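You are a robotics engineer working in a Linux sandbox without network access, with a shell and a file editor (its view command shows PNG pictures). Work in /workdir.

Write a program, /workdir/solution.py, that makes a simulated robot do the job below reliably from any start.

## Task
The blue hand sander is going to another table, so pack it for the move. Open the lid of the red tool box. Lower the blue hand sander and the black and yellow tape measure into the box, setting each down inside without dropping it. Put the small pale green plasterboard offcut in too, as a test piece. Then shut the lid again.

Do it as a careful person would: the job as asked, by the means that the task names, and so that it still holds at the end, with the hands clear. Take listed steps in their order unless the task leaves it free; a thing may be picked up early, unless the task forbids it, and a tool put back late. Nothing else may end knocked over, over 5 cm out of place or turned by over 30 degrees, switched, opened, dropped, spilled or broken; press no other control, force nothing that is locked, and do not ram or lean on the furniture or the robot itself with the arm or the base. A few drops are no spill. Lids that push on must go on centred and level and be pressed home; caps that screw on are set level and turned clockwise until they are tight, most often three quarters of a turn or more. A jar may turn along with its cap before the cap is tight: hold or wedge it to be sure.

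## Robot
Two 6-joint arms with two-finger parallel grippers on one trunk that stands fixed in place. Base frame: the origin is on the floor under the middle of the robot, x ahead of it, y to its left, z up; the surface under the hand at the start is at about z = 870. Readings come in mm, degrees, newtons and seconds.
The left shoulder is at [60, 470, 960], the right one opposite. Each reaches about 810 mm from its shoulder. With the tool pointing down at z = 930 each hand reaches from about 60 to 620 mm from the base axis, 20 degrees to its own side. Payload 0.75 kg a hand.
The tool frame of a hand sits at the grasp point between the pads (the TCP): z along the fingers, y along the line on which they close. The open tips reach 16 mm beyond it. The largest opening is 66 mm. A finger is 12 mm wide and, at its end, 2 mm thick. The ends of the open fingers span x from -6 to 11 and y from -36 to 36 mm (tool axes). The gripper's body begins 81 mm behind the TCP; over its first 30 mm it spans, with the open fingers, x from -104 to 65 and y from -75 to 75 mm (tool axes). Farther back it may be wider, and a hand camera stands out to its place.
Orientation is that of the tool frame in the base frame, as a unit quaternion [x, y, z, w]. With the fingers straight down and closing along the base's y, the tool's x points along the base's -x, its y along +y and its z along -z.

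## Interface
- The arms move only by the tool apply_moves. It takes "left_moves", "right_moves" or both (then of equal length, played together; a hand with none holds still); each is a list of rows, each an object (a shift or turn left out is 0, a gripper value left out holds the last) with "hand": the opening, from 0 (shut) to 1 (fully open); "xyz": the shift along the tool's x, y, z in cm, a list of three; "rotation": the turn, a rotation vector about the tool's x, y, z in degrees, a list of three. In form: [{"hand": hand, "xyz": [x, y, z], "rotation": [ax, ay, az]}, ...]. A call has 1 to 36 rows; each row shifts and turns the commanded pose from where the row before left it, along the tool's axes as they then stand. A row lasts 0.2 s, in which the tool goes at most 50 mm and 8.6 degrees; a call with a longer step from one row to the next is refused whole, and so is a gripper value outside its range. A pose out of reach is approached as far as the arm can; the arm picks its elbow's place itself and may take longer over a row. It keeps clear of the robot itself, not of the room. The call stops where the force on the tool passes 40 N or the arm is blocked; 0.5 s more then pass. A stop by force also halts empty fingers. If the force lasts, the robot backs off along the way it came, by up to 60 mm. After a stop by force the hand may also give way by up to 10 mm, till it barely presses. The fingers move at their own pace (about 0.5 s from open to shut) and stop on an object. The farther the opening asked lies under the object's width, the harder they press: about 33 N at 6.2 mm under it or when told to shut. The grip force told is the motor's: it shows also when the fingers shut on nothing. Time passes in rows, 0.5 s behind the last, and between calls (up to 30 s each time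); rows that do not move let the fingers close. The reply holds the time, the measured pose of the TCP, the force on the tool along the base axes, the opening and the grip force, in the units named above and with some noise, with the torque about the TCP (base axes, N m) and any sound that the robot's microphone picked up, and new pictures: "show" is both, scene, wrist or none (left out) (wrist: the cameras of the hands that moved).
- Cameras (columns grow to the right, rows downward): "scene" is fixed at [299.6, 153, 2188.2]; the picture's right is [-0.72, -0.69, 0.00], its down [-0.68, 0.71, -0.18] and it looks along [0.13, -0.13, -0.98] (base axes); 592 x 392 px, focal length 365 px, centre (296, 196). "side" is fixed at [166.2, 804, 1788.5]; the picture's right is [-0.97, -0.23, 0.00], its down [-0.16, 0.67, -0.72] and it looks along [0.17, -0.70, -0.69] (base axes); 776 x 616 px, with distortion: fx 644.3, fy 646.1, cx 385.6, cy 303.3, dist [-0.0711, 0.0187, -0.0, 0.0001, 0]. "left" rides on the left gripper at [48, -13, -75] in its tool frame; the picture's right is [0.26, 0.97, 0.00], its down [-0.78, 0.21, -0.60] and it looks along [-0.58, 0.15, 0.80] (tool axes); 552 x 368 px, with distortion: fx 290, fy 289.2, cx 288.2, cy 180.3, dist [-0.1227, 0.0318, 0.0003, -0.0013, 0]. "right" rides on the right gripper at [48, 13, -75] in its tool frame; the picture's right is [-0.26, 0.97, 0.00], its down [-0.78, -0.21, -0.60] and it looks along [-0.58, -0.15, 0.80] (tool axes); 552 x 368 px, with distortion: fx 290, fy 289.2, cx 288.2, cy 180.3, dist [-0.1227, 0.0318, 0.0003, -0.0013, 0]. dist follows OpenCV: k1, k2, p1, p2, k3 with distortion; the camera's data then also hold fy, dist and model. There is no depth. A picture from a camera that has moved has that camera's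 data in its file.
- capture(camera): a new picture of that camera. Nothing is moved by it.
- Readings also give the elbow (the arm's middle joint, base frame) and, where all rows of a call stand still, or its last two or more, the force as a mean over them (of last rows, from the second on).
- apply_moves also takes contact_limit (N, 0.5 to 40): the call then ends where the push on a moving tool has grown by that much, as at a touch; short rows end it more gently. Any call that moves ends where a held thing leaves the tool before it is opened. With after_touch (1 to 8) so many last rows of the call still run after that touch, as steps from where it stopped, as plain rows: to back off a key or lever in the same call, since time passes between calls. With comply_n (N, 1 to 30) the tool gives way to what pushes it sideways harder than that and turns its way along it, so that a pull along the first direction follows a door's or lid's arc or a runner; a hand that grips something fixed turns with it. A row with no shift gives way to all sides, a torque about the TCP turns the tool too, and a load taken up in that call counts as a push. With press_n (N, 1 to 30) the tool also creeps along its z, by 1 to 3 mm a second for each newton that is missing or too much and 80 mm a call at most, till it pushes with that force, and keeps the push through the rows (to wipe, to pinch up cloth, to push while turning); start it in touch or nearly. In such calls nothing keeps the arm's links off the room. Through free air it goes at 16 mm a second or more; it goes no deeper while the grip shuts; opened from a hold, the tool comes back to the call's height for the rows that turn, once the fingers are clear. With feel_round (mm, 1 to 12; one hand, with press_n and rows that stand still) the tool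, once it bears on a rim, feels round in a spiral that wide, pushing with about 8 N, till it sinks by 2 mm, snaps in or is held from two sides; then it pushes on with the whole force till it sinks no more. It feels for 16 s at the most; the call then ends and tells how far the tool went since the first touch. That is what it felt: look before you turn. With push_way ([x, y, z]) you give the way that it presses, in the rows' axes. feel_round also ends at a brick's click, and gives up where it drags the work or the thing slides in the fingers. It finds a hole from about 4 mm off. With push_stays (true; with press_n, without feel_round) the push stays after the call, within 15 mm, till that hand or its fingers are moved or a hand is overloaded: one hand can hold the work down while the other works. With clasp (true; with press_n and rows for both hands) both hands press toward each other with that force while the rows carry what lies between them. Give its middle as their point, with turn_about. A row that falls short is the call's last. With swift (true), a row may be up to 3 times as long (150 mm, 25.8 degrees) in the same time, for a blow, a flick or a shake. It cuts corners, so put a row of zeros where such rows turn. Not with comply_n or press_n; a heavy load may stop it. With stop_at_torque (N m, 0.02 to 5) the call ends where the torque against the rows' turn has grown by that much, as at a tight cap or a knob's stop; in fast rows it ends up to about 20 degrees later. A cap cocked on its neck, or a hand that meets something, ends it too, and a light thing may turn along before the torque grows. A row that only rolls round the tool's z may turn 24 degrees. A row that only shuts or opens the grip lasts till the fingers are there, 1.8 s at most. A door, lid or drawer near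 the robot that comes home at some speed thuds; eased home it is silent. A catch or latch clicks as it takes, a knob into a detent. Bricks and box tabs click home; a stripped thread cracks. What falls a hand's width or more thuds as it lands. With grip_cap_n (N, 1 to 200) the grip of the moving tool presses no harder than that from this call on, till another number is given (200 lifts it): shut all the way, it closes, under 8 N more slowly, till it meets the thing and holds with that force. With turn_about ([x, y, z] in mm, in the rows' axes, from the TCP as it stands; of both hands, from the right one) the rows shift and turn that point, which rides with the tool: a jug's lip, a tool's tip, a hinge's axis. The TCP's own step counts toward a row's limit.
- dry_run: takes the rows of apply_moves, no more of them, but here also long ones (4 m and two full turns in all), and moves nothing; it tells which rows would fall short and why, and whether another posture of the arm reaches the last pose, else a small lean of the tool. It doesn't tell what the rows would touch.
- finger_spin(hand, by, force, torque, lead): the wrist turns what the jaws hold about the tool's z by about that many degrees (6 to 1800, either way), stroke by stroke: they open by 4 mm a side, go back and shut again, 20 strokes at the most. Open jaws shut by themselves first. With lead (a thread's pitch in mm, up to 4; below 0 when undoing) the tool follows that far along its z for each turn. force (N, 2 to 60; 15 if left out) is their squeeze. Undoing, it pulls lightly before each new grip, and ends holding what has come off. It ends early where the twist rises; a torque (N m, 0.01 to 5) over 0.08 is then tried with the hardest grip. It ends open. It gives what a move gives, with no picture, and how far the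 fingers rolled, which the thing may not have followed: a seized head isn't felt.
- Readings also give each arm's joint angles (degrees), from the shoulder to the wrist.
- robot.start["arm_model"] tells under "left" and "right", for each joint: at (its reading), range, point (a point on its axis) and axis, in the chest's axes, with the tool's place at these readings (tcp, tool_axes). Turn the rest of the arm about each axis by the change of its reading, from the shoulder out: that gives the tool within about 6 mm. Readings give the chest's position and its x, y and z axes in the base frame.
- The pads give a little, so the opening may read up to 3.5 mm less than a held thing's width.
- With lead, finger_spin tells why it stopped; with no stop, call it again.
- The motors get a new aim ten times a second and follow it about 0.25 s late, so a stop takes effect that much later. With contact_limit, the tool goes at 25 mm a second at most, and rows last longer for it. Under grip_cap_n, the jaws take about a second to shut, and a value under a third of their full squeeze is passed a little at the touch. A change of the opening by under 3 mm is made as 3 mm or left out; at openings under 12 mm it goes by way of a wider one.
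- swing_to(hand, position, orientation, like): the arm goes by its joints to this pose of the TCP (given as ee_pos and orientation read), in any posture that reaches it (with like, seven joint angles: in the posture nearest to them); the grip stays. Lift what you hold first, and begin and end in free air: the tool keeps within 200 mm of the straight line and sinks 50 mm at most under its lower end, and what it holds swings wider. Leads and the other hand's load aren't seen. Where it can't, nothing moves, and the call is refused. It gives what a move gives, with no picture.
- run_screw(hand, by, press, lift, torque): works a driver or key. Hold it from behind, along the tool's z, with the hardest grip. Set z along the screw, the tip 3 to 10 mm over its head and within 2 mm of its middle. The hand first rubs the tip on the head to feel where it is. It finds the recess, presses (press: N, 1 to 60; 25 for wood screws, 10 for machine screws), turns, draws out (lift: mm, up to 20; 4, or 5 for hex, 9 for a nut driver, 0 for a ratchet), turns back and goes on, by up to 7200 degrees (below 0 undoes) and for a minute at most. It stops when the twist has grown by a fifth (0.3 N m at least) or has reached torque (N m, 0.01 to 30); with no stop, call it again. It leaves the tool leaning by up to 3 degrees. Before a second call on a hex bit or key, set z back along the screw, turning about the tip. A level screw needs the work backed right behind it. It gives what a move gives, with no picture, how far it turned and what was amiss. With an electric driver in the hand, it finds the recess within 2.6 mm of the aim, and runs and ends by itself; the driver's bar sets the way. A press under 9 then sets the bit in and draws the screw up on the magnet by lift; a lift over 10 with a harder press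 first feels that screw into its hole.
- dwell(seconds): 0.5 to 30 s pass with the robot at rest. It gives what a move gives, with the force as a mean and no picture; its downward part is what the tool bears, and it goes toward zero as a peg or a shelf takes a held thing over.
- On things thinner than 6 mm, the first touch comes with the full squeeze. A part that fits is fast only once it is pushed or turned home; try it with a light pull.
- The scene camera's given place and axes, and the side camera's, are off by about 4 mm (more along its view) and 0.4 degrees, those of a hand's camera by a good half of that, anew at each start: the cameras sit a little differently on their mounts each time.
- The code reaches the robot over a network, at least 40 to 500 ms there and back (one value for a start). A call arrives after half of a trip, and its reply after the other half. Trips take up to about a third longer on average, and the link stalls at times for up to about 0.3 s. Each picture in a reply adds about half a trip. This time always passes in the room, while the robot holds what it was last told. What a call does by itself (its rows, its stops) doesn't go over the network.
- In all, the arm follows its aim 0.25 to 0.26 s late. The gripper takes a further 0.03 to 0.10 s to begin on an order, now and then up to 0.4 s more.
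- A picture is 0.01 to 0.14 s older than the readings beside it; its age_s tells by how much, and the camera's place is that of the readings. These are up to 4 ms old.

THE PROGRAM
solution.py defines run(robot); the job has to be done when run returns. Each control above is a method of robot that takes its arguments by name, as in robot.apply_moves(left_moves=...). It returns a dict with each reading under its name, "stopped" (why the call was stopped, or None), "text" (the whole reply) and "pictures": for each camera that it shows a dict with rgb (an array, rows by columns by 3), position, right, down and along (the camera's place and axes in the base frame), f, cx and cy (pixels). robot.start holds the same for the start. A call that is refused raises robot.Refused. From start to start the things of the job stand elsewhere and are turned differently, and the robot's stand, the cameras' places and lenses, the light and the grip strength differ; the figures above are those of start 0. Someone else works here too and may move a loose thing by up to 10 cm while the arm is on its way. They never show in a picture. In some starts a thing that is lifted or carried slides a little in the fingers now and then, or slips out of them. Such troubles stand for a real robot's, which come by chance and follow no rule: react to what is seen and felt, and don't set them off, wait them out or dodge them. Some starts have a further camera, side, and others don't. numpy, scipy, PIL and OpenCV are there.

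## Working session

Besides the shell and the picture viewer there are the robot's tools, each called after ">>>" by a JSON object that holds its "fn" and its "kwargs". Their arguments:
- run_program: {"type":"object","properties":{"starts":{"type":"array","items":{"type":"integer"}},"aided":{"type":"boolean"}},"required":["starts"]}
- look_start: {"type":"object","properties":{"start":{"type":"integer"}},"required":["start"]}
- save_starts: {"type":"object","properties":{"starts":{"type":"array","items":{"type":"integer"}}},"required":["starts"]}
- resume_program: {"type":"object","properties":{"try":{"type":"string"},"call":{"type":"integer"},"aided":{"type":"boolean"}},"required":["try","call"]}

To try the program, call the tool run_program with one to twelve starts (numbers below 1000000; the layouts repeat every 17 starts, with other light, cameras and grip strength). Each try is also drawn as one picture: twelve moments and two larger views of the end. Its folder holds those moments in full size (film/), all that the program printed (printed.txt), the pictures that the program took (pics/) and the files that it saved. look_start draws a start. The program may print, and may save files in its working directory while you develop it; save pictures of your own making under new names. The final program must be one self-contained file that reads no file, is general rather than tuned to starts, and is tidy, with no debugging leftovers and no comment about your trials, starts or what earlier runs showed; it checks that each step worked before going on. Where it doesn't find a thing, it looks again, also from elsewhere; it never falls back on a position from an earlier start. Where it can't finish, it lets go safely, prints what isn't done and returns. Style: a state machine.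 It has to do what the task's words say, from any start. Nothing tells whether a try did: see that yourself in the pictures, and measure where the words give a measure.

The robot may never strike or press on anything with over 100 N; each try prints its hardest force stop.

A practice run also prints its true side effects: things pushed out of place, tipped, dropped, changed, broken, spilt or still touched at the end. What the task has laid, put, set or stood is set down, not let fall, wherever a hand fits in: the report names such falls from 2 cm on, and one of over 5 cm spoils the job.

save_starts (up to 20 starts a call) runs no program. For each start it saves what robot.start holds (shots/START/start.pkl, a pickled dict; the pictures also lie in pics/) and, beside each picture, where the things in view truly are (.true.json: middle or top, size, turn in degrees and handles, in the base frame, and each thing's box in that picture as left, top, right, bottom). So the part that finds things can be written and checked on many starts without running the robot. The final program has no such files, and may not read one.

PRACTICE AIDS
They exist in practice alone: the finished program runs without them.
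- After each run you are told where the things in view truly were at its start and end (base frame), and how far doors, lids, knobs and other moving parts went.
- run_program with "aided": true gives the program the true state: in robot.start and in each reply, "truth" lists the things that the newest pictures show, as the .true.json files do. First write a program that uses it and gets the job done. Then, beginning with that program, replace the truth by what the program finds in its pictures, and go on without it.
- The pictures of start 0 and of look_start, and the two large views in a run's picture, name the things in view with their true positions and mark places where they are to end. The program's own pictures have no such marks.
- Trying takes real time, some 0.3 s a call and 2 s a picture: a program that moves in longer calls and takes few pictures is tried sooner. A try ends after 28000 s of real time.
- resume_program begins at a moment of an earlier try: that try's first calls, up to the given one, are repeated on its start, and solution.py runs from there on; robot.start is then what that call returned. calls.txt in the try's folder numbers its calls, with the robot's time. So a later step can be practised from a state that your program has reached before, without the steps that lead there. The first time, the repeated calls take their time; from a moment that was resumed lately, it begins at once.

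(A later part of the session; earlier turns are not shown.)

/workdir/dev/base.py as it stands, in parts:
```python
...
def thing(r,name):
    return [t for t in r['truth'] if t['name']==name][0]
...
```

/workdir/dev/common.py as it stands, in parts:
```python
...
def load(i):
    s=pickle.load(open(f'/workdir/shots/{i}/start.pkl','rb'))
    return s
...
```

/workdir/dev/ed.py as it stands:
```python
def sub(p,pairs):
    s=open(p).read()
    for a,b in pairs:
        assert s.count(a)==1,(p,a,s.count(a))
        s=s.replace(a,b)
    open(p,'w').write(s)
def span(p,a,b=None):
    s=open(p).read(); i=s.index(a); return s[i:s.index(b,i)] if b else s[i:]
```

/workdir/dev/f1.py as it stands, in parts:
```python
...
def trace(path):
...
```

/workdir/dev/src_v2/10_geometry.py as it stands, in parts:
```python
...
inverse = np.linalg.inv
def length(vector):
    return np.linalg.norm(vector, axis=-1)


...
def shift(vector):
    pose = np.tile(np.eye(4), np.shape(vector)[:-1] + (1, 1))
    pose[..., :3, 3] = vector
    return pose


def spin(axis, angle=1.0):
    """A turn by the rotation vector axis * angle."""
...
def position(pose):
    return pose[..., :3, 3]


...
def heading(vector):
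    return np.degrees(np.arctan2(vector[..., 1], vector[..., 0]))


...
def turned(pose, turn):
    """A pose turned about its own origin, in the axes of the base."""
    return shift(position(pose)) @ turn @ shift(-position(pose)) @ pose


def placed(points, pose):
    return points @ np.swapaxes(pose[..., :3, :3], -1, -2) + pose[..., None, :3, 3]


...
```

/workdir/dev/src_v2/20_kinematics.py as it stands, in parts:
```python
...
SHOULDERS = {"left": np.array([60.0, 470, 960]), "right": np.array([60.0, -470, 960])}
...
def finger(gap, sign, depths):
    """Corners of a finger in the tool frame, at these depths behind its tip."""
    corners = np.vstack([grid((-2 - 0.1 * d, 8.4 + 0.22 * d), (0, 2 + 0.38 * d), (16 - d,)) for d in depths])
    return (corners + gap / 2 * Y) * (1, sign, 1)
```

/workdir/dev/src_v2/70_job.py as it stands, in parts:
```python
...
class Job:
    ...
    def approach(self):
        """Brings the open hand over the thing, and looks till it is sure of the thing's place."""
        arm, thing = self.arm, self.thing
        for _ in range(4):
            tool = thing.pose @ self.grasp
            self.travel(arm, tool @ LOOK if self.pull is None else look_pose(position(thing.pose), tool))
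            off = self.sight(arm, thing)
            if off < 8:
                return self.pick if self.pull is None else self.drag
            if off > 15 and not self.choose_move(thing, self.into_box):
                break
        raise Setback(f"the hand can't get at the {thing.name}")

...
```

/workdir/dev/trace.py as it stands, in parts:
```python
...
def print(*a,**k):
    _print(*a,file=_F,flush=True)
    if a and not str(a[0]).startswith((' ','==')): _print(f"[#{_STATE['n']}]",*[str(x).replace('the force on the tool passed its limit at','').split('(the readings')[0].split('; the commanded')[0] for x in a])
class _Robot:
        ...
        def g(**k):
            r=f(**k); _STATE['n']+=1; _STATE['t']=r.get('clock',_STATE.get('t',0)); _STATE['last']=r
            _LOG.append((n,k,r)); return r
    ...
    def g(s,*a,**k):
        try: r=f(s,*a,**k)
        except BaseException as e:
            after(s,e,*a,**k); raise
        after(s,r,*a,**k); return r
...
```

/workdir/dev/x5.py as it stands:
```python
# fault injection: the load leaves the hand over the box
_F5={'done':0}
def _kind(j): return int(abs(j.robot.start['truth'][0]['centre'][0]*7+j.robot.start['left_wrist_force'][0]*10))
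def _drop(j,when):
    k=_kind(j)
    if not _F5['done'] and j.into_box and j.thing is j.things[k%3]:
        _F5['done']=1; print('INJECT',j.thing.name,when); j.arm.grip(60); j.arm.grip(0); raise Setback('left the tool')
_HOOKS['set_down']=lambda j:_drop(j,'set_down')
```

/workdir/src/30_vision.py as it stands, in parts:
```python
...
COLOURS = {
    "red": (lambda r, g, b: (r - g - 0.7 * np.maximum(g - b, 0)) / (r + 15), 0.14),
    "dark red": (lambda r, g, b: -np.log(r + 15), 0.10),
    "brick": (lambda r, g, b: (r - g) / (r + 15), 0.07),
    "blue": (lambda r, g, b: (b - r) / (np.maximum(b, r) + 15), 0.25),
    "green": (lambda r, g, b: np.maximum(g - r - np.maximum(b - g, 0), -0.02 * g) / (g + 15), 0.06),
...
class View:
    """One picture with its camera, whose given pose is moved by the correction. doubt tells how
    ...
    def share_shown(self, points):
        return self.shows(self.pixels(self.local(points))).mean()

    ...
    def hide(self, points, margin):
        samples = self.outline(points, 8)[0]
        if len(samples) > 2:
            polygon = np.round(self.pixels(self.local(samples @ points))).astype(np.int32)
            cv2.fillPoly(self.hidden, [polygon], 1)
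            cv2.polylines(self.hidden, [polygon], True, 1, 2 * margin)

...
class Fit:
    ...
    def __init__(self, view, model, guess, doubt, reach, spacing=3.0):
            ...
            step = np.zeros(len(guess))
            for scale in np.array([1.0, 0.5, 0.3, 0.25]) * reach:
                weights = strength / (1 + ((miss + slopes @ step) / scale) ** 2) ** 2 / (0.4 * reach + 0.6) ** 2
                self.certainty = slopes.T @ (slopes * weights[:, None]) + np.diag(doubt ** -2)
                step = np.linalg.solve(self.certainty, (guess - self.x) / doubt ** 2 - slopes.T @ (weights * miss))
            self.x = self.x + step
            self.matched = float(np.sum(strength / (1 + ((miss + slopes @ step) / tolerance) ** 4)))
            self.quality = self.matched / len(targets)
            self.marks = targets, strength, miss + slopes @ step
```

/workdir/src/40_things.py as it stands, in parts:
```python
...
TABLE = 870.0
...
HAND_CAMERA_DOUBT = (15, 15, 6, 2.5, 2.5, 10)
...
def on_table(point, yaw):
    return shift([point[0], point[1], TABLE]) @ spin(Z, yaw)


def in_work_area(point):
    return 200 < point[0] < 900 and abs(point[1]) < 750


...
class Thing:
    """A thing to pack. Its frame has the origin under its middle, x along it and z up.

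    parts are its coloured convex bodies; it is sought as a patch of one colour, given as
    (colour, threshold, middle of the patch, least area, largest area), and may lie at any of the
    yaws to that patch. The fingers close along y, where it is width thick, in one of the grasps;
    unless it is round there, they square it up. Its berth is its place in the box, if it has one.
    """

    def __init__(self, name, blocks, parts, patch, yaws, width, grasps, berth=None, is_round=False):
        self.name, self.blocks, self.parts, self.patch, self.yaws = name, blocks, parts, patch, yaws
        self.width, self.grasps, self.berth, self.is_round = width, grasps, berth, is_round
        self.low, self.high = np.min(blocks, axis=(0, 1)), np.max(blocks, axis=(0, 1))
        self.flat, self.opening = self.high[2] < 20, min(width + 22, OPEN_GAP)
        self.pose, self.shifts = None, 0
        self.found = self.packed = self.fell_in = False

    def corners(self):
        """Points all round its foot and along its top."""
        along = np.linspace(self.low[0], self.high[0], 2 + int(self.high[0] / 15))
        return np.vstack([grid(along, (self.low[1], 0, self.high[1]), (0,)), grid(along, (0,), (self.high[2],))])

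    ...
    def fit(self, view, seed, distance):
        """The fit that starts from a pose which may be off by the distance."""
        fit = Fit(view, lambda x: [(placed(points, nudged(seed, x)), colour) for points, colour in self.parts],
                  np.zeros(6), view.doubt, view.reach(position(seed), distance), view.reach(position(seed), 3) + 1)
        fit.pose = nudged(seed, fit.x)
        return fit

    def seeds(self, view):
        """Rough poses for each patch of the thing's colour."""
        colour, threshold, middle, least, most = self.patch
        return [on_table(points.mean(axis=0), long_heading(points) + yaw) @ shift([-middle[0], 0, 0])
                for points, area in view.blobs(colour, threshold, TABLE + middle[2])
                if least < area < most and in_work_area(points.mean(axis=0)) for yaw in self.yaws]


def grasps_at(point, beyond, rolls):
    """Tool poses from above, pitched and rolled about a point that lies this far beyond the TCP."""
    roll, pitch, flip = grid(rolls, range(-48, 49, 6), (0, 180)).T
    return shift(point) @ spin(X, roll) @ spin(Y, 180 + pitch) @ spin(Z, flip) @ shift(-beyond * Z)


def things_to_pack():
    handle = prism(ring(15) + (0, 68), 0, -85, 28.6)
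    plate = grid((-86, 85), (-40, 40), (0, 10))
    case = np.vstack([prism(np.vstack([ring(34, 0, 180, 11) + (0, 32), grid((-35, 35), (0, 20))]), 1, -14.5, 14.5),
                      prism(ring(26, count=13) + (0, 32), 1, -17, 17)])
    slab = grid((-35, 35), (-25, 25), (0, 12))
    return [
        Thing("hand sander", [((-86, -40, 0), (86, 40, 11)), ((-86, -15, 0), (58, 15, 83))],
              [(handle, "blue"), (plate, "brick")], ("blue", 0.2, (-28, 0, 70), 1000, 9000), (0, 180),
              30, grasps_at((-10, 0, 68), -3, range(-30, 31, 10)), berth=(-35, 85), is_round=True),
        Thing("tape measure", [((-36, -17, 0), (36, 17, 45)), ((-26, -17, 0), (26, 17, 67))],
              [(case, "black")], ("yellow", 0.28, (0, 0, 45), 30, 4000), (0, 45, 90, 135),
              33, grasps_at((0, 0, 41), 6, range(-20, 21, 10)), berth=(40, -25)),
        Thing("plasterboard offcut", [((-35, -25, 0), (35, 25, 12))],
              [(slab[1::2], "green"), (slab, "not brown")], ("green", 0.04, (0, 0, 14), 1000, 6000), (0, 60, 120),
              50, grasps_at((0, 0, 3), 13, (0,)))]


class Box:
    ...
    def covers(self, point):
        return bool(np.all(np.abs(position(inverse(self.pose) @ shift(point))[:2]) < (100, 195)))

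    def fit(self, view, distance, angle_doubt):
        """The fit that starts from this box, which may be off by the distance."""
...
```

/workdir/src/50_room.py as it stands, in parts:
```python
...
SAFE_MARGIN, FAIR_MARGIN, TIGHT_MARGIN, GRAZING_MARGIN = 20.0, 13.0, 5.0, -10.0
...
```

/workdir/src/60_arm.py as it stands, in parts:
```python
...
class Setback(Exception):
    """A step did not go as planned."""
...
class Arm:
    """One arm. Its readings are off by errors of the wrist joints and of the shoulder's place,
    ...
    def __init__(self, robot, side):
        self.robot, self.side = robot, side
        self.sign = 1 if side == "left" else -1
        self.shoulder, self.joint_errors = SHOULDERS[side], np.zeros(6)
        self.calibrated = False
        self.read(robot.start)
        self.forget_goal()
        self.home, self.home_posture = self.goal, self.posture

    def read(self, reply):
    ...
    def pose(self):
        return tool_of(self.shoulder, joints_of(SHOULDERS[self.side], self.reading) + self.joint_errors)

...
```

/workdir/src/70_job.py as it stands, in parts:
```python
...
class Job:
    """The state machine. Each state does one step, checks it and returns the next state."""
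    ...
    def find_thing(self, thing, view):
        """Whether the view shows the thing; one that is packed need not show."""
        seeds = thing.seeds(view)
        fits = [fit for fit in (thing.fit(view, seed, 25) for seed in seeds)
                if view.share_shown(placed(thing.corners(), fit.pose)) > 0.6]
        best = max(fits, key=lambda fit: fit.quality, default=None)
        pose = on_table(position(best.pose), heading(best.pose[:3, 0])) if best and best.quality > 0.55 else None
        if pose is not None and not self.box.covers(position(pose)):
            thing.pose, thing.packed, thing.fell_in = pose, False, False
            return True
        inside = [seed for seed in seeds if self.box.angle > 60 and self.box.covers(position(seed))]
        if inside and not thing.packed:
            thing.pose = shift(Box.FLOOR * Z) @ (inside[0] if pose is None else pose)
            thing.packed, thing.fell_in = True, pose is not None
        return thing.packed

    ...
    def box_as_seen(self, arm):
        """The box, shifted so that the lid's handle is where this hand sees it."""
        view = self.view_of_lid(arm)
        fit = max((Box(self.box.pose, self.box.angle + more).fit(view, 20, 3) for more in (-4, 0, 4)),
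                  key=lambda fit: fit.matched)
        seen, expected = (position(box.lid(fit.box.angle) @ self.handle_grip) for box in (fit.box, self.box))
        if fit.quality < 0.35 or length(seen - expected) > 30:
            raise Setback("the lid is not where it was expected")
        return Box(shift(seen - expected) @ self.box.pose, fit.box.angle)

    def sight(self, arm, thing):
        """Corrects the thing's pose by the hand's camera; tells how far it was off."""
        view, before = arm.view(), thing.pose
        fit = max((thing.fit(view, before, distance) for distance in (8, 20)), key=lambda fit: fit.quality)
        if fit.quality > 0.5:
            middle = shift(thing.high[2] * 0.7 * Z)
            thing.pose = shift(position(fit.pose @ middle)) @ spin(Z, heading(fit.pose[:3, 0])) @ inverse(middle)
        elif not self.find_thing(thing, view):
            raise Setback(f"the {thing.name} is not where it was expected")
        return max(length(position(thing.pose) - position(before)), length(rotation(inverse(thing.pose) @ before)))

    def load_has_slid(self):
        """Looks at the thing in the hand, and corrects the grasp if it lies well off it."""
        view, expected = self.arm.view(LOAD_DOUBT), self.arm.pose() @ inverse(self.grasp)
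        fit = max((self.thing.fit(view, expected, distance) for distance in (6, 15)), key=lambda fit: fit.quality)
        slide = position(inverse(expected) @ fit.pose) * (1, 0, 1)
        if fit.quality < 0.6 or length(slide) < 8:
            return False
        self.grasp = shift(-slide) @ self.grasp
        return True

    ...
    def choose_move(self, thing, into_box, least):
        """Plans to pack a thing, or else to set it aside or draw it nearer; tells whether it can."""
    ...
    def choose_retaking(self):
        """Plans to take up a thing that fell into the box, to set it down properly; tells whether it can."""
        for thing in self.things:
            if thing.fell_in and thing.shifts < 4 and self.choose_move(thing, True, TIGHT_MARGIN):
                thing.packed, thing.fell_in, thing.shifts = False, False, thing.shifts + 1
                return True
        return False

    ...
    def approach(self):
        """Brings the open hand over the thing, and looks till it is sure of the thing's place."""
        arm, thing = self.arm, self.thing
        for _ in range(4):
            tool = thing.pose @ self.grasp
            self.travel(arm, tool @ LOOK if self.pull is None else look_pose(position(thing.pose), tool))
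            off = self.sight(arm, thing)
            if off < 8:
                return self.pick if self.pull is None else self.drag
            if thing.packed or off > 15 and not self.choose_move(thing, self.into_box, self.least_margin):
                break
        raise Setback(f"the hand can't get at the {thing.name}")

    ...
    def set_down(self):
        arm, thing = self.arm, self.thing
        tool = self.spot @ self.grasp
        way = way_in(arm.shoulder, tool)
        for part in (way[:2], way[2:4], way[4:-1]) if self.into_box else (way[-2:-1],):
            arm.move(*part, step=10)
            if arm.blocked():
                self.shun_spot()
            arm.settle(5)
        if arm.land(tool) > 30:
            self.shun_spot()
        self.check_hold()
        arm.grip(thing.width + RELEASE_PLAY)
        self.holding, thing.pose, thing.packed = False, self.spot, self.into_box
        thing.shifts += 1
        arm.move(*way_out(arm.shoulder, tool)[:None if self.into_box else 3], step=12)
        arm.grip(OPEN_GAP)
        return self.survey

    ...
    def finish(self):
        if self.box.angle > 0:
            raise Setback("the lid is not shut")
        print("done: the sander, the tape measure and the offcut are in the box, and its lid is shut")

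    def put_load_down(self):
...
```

View /workdir/view/a.png

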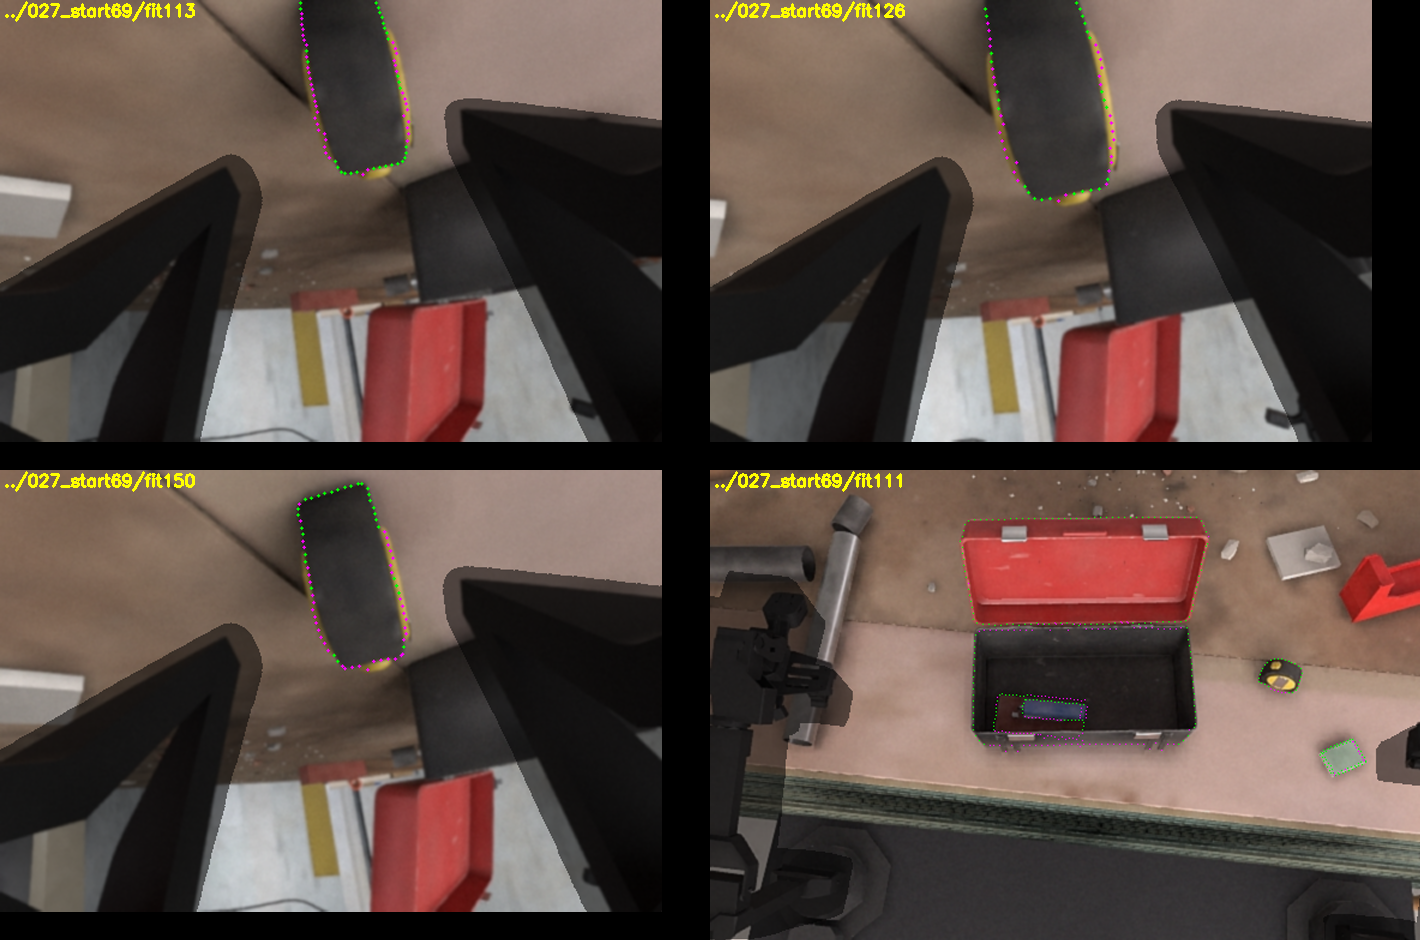

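```bash
cd /workdir/dev; cat sights.py; cat s3.py | head -40
```

```text
import sys,re,glob
# sights.py word runs... -> fit files of the last sights of that thing
word=sys.argv[1]
for d in sys.argv[2:]:
    cur=None; last=None
    for l in open(d+'/trace.txt'):
        if l.startswith('  move'): cur=l
        m=re.match(r'\s*#(\d+) sight',l)
        if m and cur and word in cur: last=f'{d}/fit{int(m.group(1)):03d}.png'
    if last: print(last)
from lib import *
FING=np.vstack([grid([-2-0.25*d,8.4+0.3*d],[0,2+0.4*d],[16-d]) for d in (0,16,31,46,61,76)])
def handview(r,side):
    v=View(r['pictures'][side]); T=handpose(r,side); g=r[side+'_finger_gap']/2
    for sg in (1,-1): v.hide(placed((FING+[0,g,0])*[1,sg,1],T),8)
    return v
def P6(T,x): return shift(x[:3])@turned(T,spin(x[3:]))
def box(s):
    a,b,h,rc,re, pa,p0,p1, ba,bb,ta,tb,br, hl,hw,hz=s
    lid=np.vstack([prism(rounded_rectangle([0,0],(b-k,a-k),max(rc-k,1)),2,124+z) for k,z in ((0,0),(0,h-re),(0.3*re,h-0.3*re),(re,h))])
    parts=[(lid,'red')]
    for sg in(1,-1): parts.append((grid([-pa,pa],[sg*p0,sg*p1],[124+h]),'dark red'))
    parts.append((np.vstack([prism(rounded_rectangle([0,0],(bb,ba),br),2,0),prism(rounded_rectangle([0,0],(tb,ta),br),2,123)]),'black'))
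    return parts
views=[];base=[]
for i in range(0,17):
    s=load(i)
    for cam in('side',): views.append(View(s['pictures'][cam])); base.append(truebox(truth(i)))
for d in (2,4,7):
    st,log=pickle.load(open(f'/workdir/runs/005_start{d}/log.pkl','rb'))
    B=truebox({t['name']:t for t in st['truth']})
    for tg,side,r in log[::3]:
        if side in r['pictures']: views.append(handview(r,side)); base.append(B)
n=len(views)
f=lambda k,s,x:[(placed(p,P6(base[k],x)),c) for p,c in box(s)]
shape,fits=joint(views,f,[198,102,55,12,15, 62,105,180, 195,100,198,102,12, 75,12,86],[.2,.5,1,2,2, 3,3,3, 2,2,2,2,2,1,1,1],[np.zeros(6)]*n,[6,6,4,1.5,1.5,3],16,spacing=6,rounds=4)
print([round(ft.quality,2) for ft in fits])
sheet([draw(views[k],fits[k],1)[130:498,100:652] for k in (0,1,2)]+[draw(views[k],fits[k],1) for k in range(17,n,2)][:9],3,'/workdir/view/a.png')
```

```bash
cd /workdir/dev; cat > v1.py <<'E'
# dataset of hand sights: (run, call, thing index, picture, correction, tool pose, gap, fitted pose)
from lib import *
import re
def nums(s): return [float(x) for x in re.findall(r'-?\d+\.?\d*(?:e-?\d+)?',s)]
out=[]
for d in sorted(glob.glob('../runs/01[4-7]_*')+glob.glob('../runs/02[0-9]_*')):
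    if not os.path.exists(d+'/log.pkl'): continue
    st,log=pickle.load(open(d+'/log.pkl','rb')); calls=[(m,k,r) for m,k,r in log if m!='state']
    class R: start=st
    arms={s:Arm(R,s) for s in SHOULDERS}; cur=None
    for l in open(d+'/trace.txt'):
        if l.startswith('  calibrated'):
            s=l.split()[1]; v=nums(l); arms[s].shoulder=SHOULDERS[s]+v[:3]; arms[s].joint_errors=np.array(v[3:9])
        if l.startswith('  move'): cur=['sander','tape','offcut'].index(next(w for w in ('sander','tape','offcut') if w in l))
        m=re.match(r'\s*#(\d+) sight (.*?)\[(.*?)\] (\S+) q(\S+)',l)
        if m:
            n=int(m.group(1)); _,k,r=calls[n-1]; a=arms[k['camera']]
            a.read(next(c[2] for c in calls[n-1::-1] if a.side+'_ee_pos' in c[2]))
            out.append(dict(run=d[8:],n=n,thing=cur,pic=r['pictures'][a.side],corr=a.pose()@inverse(a.reading),tool=a.pose(),gap=a.gap,pose=shift(nums(m.group(3)))@spin(Z,float(m.group(4))),q=float(m.group(5)),lost='not where' in l,truth=r.get('truth')))
pickle.dump(out,open('/tmp/sights.pkl','wb')); print(len(out),[sum(o['thing']==k for o in out) for k in range(3)])
E
python3 v1.py; cat > v2.py <<'E'
import os; os.environ['OMP_NUM_THREADS']='1'
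from lib import *
import multiprocessing as mp
D=pickle.load(open('/tmp/sights.pkl','rb')); TH=things_to_pack()
def view(o):
    v=View(o['pic'],o['corr'],HAND_CAMERA_DOUBT)
    for s in(1,-1): v.hide(placed(finger(o['gap'],s,range(0,80,15)),o['tool']),12)
    return v
VAR={'old':lambda r,g,b:-np.log(b+15),
 'a':lambda r,g,b:-np.log(np.maximum(b-0.4*np.maximum(g-1.45*b,0),0)+15),
 'b':lambda r,g,b:-np.log(b+15)+0.6*np.clip((g-b)/(g+15)-0.3,0,0.3)/0.3,
 'c':lambda r,g,b:-np.log(b+15)+1.0*np.clip((g-b)/(g+15)-0.28,0,0.2)/0.2}
def best(t,v,p): return max((t.fit(v,p,d) for d in (8,20)),key=lambda f:f.quality)
def one(a):
    i,name=a; o=D[i]; COLOURS['black']=(VAR[name],0.30); t=TH[o['thing']]; v=view(o); g=np.random.default_rng(i)
    f0=best(t,v,o['pose'])
    f1=best(t,v,shift([*g.normal(0,5,2),g.normal(0,2)])@turned(o['pose'],spin(Z,g.normal(0,4))))
    f2=best(t,v,shift(spin(Z,g.uniform(0,360))[:3,0]*g.uniform(40,100))@o['pose'])
    mid=shift(t.high[2]*.7*Z)
    e=lambda f:length(position(f.pose@mid)-position(f0.pose@mid))
    return f0.quality,f1.quality,e(f1),f2.quality,e(f2),position(f0.pose@mid)[2]-TABLE-t.high[2]*.7,length(position(f0.pose@mid)-position(o['pose']@mid))
if __name__=='__main__':
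    for k,names in ((1,list(VAR)),(0,['old']),(2,['old'])):
        idx=[i for i,o in enumerate(D) if o['thing']==k and (k==1 or not o['lost'])]
        for name in names:
            with mp.Pool(2) as P: A=np.array(P.map(one,[(i,name) for i in idx]))
            wrong=A[A[:,4]>10,3]
            print(k,name,'q',np.percentile(A[:,0],[0,2,10,50]),'q1',np.percentile(A[:,1],[0,2,10,50]),'e1',np.percentile(A[:,2],[50,90,100]),'wrong q',np.percentile(wrong,[50,90,97,100]),'z',A[:,5].mean().round(1),A[:,5].std().round(1),'chg',np.percentile(A[:,6],[50,90]))
E
time python3 v2.py
```

```text
601 [153, 151, 297]
1 old q [0.47 0.49 0.6  0.74] q1 [0.47 0.49 0.61 0.74] e1 [0.19 1.39 7.16] wrong q [0.06 0.28 0.32 0.38] z -0.7 3.0 chg [0.54 1.25]
1 a q [0.49 0.53 0.58 0.68] q1 [0.52 0.54 0.58 0.67] e1 [0.32 2.43 7.56] wrong q [0.06 0.26 0.33 0.44] z 0.2 3.1 chg [0.87 4.62]
1 b q [0.49 0.54 0.56 0.67] q1 [0.51 0.54 0.57 0.67] e1 [0.46 4.54 8.64] wrong q [0.06 0.28 0.34 0.43] z 1.6 3.9 chg [1.89 7.67]
1 c q [0.55 0.56 0.59 0.66] q1 [0.54 0.57 0.59 0.67] e1 [0.28 3.82 8.67] wrong q [0.12 0.33 0.38 0.44] z 3.0 4.1 chg [4.14 9.05]
0 old q [0.6  0.82 0.85 0.89] q1 [0.6  0.82 0.85 0.89] e1 [0.04 0.11 0.52] wrong q [0.28 0.53 0.74 0.78] z -0.9 1.9 chg [0.52 0.73]
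2 old q [0.69 0.76 0.86 0.93] q1 [0.7  0.74 0.86 0.93] e1 [0.11 0.38 7.64] wrong q [0.   0.27 0.4  0.82] z 0.2 3.3 chg [0.55 0.96]
real	1m9.749s
user	2m4.946s
sys	0m4.143s
```

```bash
cd /workdir/dev; python3 - <<'E'
from ed import *
sub('../src/40_things.py',[
('''    yaws to that patch. The fingers close along y, where it is width thick, in one of the grasps;
    unless it is round there, they square it up. Its berth is its place in the box, if it has one.
    """

    def __init__(self, name, blocks, parts, patch, yaws, width, grasps, berth=None, is_round=False):
        self.name, self.blocks, self.parts, self.patch, self.yaws = name, blocks, parts, patch, yaws
''','''    yaws to that patch. A fit counts from the least quality on. The fingers close along y, where it
    is width thick, in one of the grasps; unless it is round there, they square it up. Its berth
    is its place in the box, if it has one.
    """

    def __init__(self, name, blocks, parts, patch, yaws, least_quality, width, grasps, berth=None, is_round=False):
        self.name, self.blocks, self.parts = name, blocks, parts
        self.patch, self.yaws, self.least_quality = patch, yaws, least_quality
'''),
('''                if least < area < most and in_work_area(points.mean(axis=0)) for yaw in self.yaws]
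''','''                if least < area < most and in_work_area(points.mean(axis=0)) for yaw in self.yaws]

    def search(self, view):
        """The best fit anywhere in the view, or None."""
        fits = [self.fit(view, seed, 25) for seed in self.seeds(view)]
        return max((fit for fit in fits if fit.quality > max(self.least_quality, 0.55)
                    and view.share_shown(placed(self.corners(), fit.pose)) > 0.6), key=quality, default=None)
'''),
('''1000, 9000), (0, 180),
              30,''','''1000, 9000), (0, 180), 0.6,
              30,'''),
('''(0, 45, 90, 135),
''','''(0, 45, 90, 135), 0.42,
'''),
('''(0, 60, 120),
''','''(0, 60, 120), 0.55,
'''),
])
sub('../src/30_vision.py',[('''            self.marks = targets, strength, miss + slopes @ step
''','''            self.marks = targets, strength, miss + slopes @ step


def quality(fit):
    return fit.quality
''')])
s=span('../src/70_job.py','        seeds = thing.seeds(view)','        if pose is not None and not')
sub('../src/70_job.py',[(s,'''        fit = thing.search(view)
        pose = fit and on_table(position(fit.pose), heading(fit.pose[:3, 0]))
'''),
("if pose is not None and not self.box.covers(position(pose)):","if fit and not self.box.covers(position(pose)):"),
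("inside = [seed for seed in seeds if","inside = [seed for seed in thing.seeds(view) if"),
("(inside[0] if pose is None else pose)","(pose if fit else inside[0])"),
("True, pose is not None","True, fit is not None"),
(span('../src/70_job.py','        fit = max((thing.fit(view, before, distance)','        return max(length(position(thing.pose)'),
'''        fit = max((thing.fit(view, before, distance) for distance in (8, 20)), key=quality)
        other = thing.search(view)
        if other and other.quality > fit.quality + 0.1 and length(position(other.pose) - position(before)) < 140:
            fit = other
        if fit.quality < thing.least_quality:
            raise Setback(f"the {thing.name} is not where it was expected")
        middle = shift(thing.high[2] * 0.7 * Z)
        thing.pose = shift(position(fit.pose @ middle)) @ spin(Z, heading(fit.pose[:3, 0])) @ inverse(middle)
'''),
("for distance in (6, 15)), key=lambda fit: fit.quality)","for distance in (6, 15)), key=quality)"),
("if thing.packed or off > 15 and not","if off > 15 and not"),
])
E
cat > v3.py <<'E'
from v2 import *
class A_:
    def __init__(s,v): s.v=v
    def view(s): return s.v
def one(i):
    o=D[i]; t=TH[o['thing']]; v=view(o); g=np.random.default_rng(i); ref=best(t,v,o['pose']).pose; mid=shift(t.high[2]*.7*Z); out=[]
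    for p in (shift([*g.normal(0,5,2),g.normal(0,2)])@turned(o['pose'],spin(Z,g.normal(0,4))),shift(spin(Z,g.uniform(0,360))[:3,0]*g.uniform(30,100))@turned(o['pose'],spin(Z,g.normal(0,6)))):
        t.pose=p; t0=time.time()
        try: Job.sight(None,A_(v),t); e=length(position(t.pose@mid)-position(ref@mid)); a=abs((heading(t.pose[:3,0])-heading(ref[:3,0])+180)%360-180)
        except Setback: e=a=-1
        out+=[e,a]
    return out+[time.time()-t0]
import time
if __name__=='__main__':
    for k in range(3):
        idx=[i for i,o in enumerate(D) if o['thing']==k and (k==1 or not o['lost'])]
        with mp.Pool(2) as P: A=np.array(P.map(one,idx))
        print(k,len(idx),'near: lost',(A[:,0]<0).sum(),'off>5',(A[:,0]>5).sum(),'flip',(A[:,1]>15).sum(),'| moved: lost',(A[:,2]<0).sum(),'wrong',A[A[:,2]>8,2].round(),'yaw',A[(A[:,3]>12)&(A[:,3]<168 if k else True),3].round(),'t',A[:,4].mean().round(2))
E
python3 v3.py
```

```text
0 148 near: lost 1 off>5 0 flip 0 | moved: lost 1 wrong [] yaw [] t 0.13
1 151 near: lost 0 off>5 3 flip 1 | moved: lost 6 wrong [13.  9. 11.  9.] yaw [] t 0.26
2 291 near: lost 0 off>5 1 flip 0 | moved: lost 0 wrong [12. 14.  9. 13.] yaw [] t 0.18
```

```bash
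cd /workdir/dev; python3 - <<'E'
from ed import *
sub('../src/40_things.py',[
("        self.pose, self.shifts = None, 0\n        self.found = self.packed = self.fell_in = False\n",
 "        self.pose, self.found, self.packed, self.shifts, self.falls = None, False, False, 0, 0\n"),
("(0, 60, 120), 0.55,","(0, 60, 120), 0.45,")])
sub('../src/70_job.py',[
("thing.pose, thing.packed, thing.fell_in = pose, False, False","thing.pose, thing.packed, thing.falls = pose, False, 0"),
("thing.packed, thing.fell_in = True, fit is not None","thing.packed, thing.falls = True, thing.falls + 1"),
('''            if thing.fell_in and thing.shifts < 4 and self.choose_move(thing, True, TIGHT_MARGIN):
                thing.packed, thing.fell_in, thing.shifts = False, False, thing.shifts + 1
''','''            if 0 < thing.falls <= 2 and self.choose_move(thing, True, TIGHT_MARGIN):
                thing.packed = False
'''),
('''        self.holding, thing.pose, thing.packed = False, self.spot, self.into_box
        thing.shifts += 1
''','''        self.holding, thing.pose, thing.packed = False, self.spot, self.into_box
        thing.shifts, thing.falls = thing.shifts + 1, 0
'''),
('''        print("done: the sander, the tape measure and the offcut are in the box, and its lid is shut")
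''','''        print("the sander, the tape measure and the offcut are in the box, and its lid is shut")
        for thing in self.things:
            if thing.falls:
                print(f"not done: the {thing.name} fell into the box and could not be set down")
'''),
])
E
./build.sh dev/x5.py
```

```text
(no output)
```

>>> {"fn": "run_program", "kwargs": {"starts": [66,69,71,72,73,74], "aided": true}}

```text
start 66: the program ran to its end; ended at 426 s after 228 calls; force stops 0; side effects: plasterboard offcut was dropped, not set down; plasterboard offcut was let fall 14 cm into its place; picture: runs/028_start66/film.png
truly, at the start (base frame, mm): fitter's tool box lid middle [379.0, 0.0, 1037.0], turned to -0.0 degrees (shut 0.0, open 105.0); hand sander middle [466.0, 328.0, 911.0], turned 75.0 degrees; fitter's tool box middle [380.0, 0.0, 931.0], turned -101.0 degrees; tape measure middle [357.0, -301.0, 903.0], turned -163.0 degrees; plasterboard offcut middle [592.0, -334.0, 880.0], turned -178.0 degrees; steel pipe middle [527.0, 522.0, 902.0], turned -90.0 degrees
truly, at the end (base frame, mm): fitter's tool box lid middle [390.0, 9.0, 1037.0], turned to -0.0 degrees (shut 0.0, open 105.0); hand sander middle [378.0, 106.0, 915.0], turned 81.0 degrees; fitter's tool box middle [391.0, 9.0, 931.0], turned -99.0 degrees; tape measure middle [425.0, -36.0, 907.0], turned -145.0 degrees; plasterboard offcut middle [361.0, -108.0, 880.0], turned -145.0 degrees; steel pipe middle [527.0, 522.0, 902.0], turned -90.0 degrees
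truly, parts that move: fitter's tool box lid turns from 0 (shut) to 105 (open) degrees: -0 at the start, -0 to 105 on the way, -0 at the end
[#135] INJECT plasterboard offcut set_down
[#137] set_down: left the tool
[#228] the sander, the tape measure and the offcut are in the box, and its lid is shut
raise_lid pick set_down pick set_down pick set_down recover pick set_down take_open_lid finish t=425.3

start 69: the program ran to its end; ended at 494 s after 313 calls; force stops 0; side effects: none; picture: runs/028_start69/film.png
truly, at the start (base frame, mm): fitter's tool box lid middle [448.0, 41.0, 1037.0], turned to -0.0 degrees (shut 0.0, open 105.0); hand sander middle [462.0, 420.0, 911.0], turned 142.0 degrees; fitter's tool box middle [449.0, 41.0, 931.0], turned -85.0 degrees; tape measure middle [538.0, -342.0, 903.0], turned 75.0 degrees; plasterboard offcut middle [643.0, -345.0, 880.0], turned -106.0 degrees; steel pipe middle [527.0, 572.0, 902.0], turned -90.0 degrees
truly, at the end (base frame, mm): fitter's tool box lid middle [452.0, 87.0, 1037.0], turned to -0.0 degrees (shut 0.0, open 105.0); hand sander middle [428.0, 189.0, 915.0], turned 96.0 degrees; fitter's tool box middle [453.0, 87.0, 931.0], turned -86.0 degrees; tape measure middle [498.0, 49.0, 907.0], turned 49.0 degrees; plasterboard offcut middle [445.0, -31.0, 880.0], turned 49.0 degrees; steel pipe middle [527.0, 572.0, 902.0], turned -90.0 degrees
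truly, parts that move: fitter's tool box lid turns from 0 (shut) to 105 (open) degrees: -0 at the start, -0 to 105 on the way, -0 at the end
[#100] INJECT hand sander set_down
[#102] set_down: left the tool
[#130] set_down: something is in the way of the hand sander
[#313] the sander, the tape measure and the offcut are in the box, and its lid is shut
pick set_down raise_lid pick set_down recover pick set_down recover set_down pick set_down pick set_down pick set_down take_open_lid finish t=494.1

start 71: the program ran to its end; ended at 356 s after 204 calls; force stops 0; side effects: tape was dropped, not set down; picture: runs/028_start71/film.png
truly, at the start (base frame, mm): fitter's tool box lid middle [419.0, 10.0, 1037.0], turned to -0.0 degrees (shut 0.0, open 105.0); hand sander middle [449.0, 328.0, 911.0], turned -174.0 degrees; fitter's tool box middle [420.0, 10.0, 931.0], turned -82.0 degrees; tape measure middle [335.0, -369.0, 903.0], turned -72.0 degrees; plasterboard offcut middle [672.0, -339.0, 880.0], turned -68.0 degrees; steel pipe middle [527.0, 522.0, 902.0], turned -90.0 degrees
truly, at the end (base frame, mm): fitter's tool box lid middle [433.0, 10.0, 1037.0], turned to -0.0 degrees (shut 0.0, open 105.0); hand sander middle [396.0, 97.0, 915.0], turned 99.0 degrees; fitter's tool box middle [434.0, 10.0, 931.0], turned -82.0 degrees; tape measure middle [491.0, 6.0, 907.0], turned 74.0 degrees; plasterboard offcut middle [455.0, -79.0, 880.0], turned 53.0 degrees; steel pipe middle [527.0, 522.0, 902.0], turned -90.0 degrees
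truly, parts that move: fitter's tool box lid turns from 0 (shut) to 105 (open) degrees: -0 at the start, -0 to 105 on the way, -0 at the end
[#115] INJECT tape measure set_down
[#117] set_down: left the tool
[#204] the sander, the tape measure and the offcut are in the box, and its lid is shut
[#204] not done: the tape measure fell into the box and could not be set down
drag raise_lid pick set_down pick set_down recover pick set_down take_open_lid finish t=355.6

start 72: the program ran to its end; ended at 397 s after 266 calls; force stops 0; side effects: none; picture: runs/028_start72/film.png
truly, at the start (base frame, mm): fitter's tool box lid middle [411.0, -89.0, 1037.0], turned to -0.0 degrees (shut 0.0, open 105.0); hand sander middle [391.0, 343.0, 911.0], turned -21.0 degrees; fitter's tool box middle [412.0, -89.0, 931.0], turned -87.0 degrees; tape measure middle [383.0, -456.0, 903.0], turned -154.0 degrees; plasterboard offcut middle [624.0, -307.0, 880.0], turned -107.0 degrees; steel pipe middle [527.0, 472.0, 902.0], turned -90.0 degrees
truly, at the end (base frame, mm): fitter's tool box lid middle [417.0, -86.0, 1037.0], turned to -0.0 degrees (shut 0.0, open 105.0); hand sander middle [380.0, -3.0, 915.0], turned -87.0 degrees; fitter's tool box middle [418.0, -86.0, 931.0], turned -87.0 degrees; tape measure middle [456.0, -109.0, 907.0], turned -132.0 degrees; plasterboard offcut middle [406.0, -205.0, 880.0], turned -117.0 degrees; steel pipe middle [527.0, 472.0, 902.0], turned -90.0 degrees
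truly, parts that move: fitter's tool box lid turns from 0 (shut) to 105 (open) degrees: -0 at the start, -0 to 105 on the way, -0 at the end
[#94] slid True q0.73 m52 x[-2.6 15.6  5.8 -0.7 -3.6 -0.4]
[#98] INJECT hand sander set_down
[#100] set_down: left the tool
[#266] the sander, the tape measure and the offcut are in the box, and its lid is shut
pick set_down raise_lid pick set_down recover pick set_down pick set_down pick set_down take_open_lid finish t=397.3

start 73: the program ran to its end; ended at 397 s after 231 calls; force stops 0; side effects: tape was dropped, not set down; picture: runs/028_start73/film.png
truly, at the start (base frame, mm): fitter's tool box lid middle [438.0, -90.0, 1037.0], turned to -0.0 degrees (shut 0.0, open 105.0); hand sander middle [417.0, 277.0, 911.0], turned 139.0 degrees; fitter's tool box middle [439.0, -90.0, 931.0], turned -79.0 degrees; tape measure middle [542.0, -366.0, 903.0], turned -41.0 degrees; plasterboard offcut middle [665.0, -301.0, 880.0], turned 2.0 degrees; steel pipe middle [527.0, 472.0, 902.0], turned -90.0 degrees
truly, at the end (base frame, mm): fitter's tool box lid middle [443.0, -78.0, 1037.0], turned to -0.0 degrees (shut 0.0, open 105.0); hand sander middle [401.0, 5.0, 915.0], turned 102.0 degrees; fitter's tool box middle [444.0, -78.0, 931.0], turned -78.0 degrees; tape measure middle [502.0, -92.0, 907.0], turned 57.0 degrees; plasterboard offcut middle [466.0, -164.0, 880.0], turned 56.0 degrees; steel pipe middle [527.0, 472.0, 902.0], turned -90.0 degrees
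truly, parts that move: fitter's tool box lid turns from 0 (shut) to 105 (open) degrees: -0 at the start, -0 to 105 on the way, -0 at the end
[#141] INJECT tape measure set_down
[#143] set_down: left the tool
[#231] the sander, the tape measure and the offcut are in the box, and its lid is shut
[#231] not done: the tape measure fell into the box and could not be set down
pick set_down drag raise_lid pick set_down pick set_down recover pick set_down take_open_lid finish t=397.1

start 74: the program ran to its end; ended at 388 s after 232 calls; force stops 0; side effects: none; picture: runs/028_start74/film.png
truly, at the start (base frame, mm): fitter's tool box lid middle [469.0, -70.0, 1037.0], turned to -0.0 degrees (shut 0.0, open 105.0); hand sander middle [442.0, 225.0, 911.0], turned -16.0 degrees; fitter's tool box middle [470.0, -70.0, 931.0], turned -90.0 degrees; tape measure middle [442.0, -454.0, 903.0], turned -83.0 degrees; plasterboard offcut middle [639.0, -328.0, 880.0], turned -7.0 degrees; steel pipe middle [527.0, 472.0, 902.0], turned -90.0 degrees
truly, at the end (base frame, mm): fitter's tool box lid middle [480.0, -70.0, 1037.0], turned to -0.0 degrees (shut 0.0, open 105.0); hand sander middle [463.0, 3.0, 915.0], turned -91.0 degrees; fitter's tool box middle [481.0, -70.0, 931.0], turned -90.0 degrees; tape measure middle [524.0, -102.0, 907.0], turned 45.0 degrees; plasterboard offcut middle [474.0, -184.0, 880.0], turned 44.0 degrees; steel pipe middle [527.0, 472.0, 902.0], turned -90.0 degrees
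truly, parts that move: fitter's tool box lid turns from 0 (shut) to 105 (open) degrees: -0 at the start, -0 to 105 on the way, -0 at the end
[#77] INJECT hand sander set_down
[#79] set_down: left the tool
[#232] the sander, the tape measure and the offcut are in the box, and its lid is shut
drag raise_lid pick set_down recover pick set_down pick set_down pick set_down take_open_lid finish t=387.4
```

```bash
cd /workdir && cat dev/build.sh && wc -l src/*.py && ls && ls dev && dev/build.sh && wc -l solution.py
```

```text
#!/bin/sh
# build.sh [final | extra files]
cd /workdir
if [ "$1" = final ]; then cat src/*.py > solution.py; else cat src/*.py dev/trace.py "$@" > solution.py; fi
python3 -m py_compile solution.py && rm -rf __pycache__
  101 src/10_geometry.py
   58 src/20_kinematics.py
  184 src/30_vision.py
  150 src/40_things.py
  206 src/50_room.py
  158 src/60_arm.py
  652 src/70_job.py
 1509 total
dev
pics
runs
shots
solution.py
src
start0
view
ang.py
base.py
build.sh
c1.py
c2.py
c3.py
calib.py
common.py
drift.py
e1.py
e2.py
e3.py
e4.py
e5.py
ed.py
f1.py
f2.py
f3.py
f4.py
fitlid.py
hg.py
inhand.py
lay.py
lay2.py
lib.py
mc.py
moved.py
moved2.py
p1.py
p2.py
p3.py
p4.py
p5.py
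p6.py
p7.py
p8.py
p9.py
s1.py
s2.py
s3.py
shape.py
show.py
sights.py
src_v1
src_v2
t1.py
t2.py
t3.py
tr.py
trace.py
v1.py
v2.py
v3.py
x1.py
x2.py
x3.py
x4.py
x5.py
1586 solution.py
```

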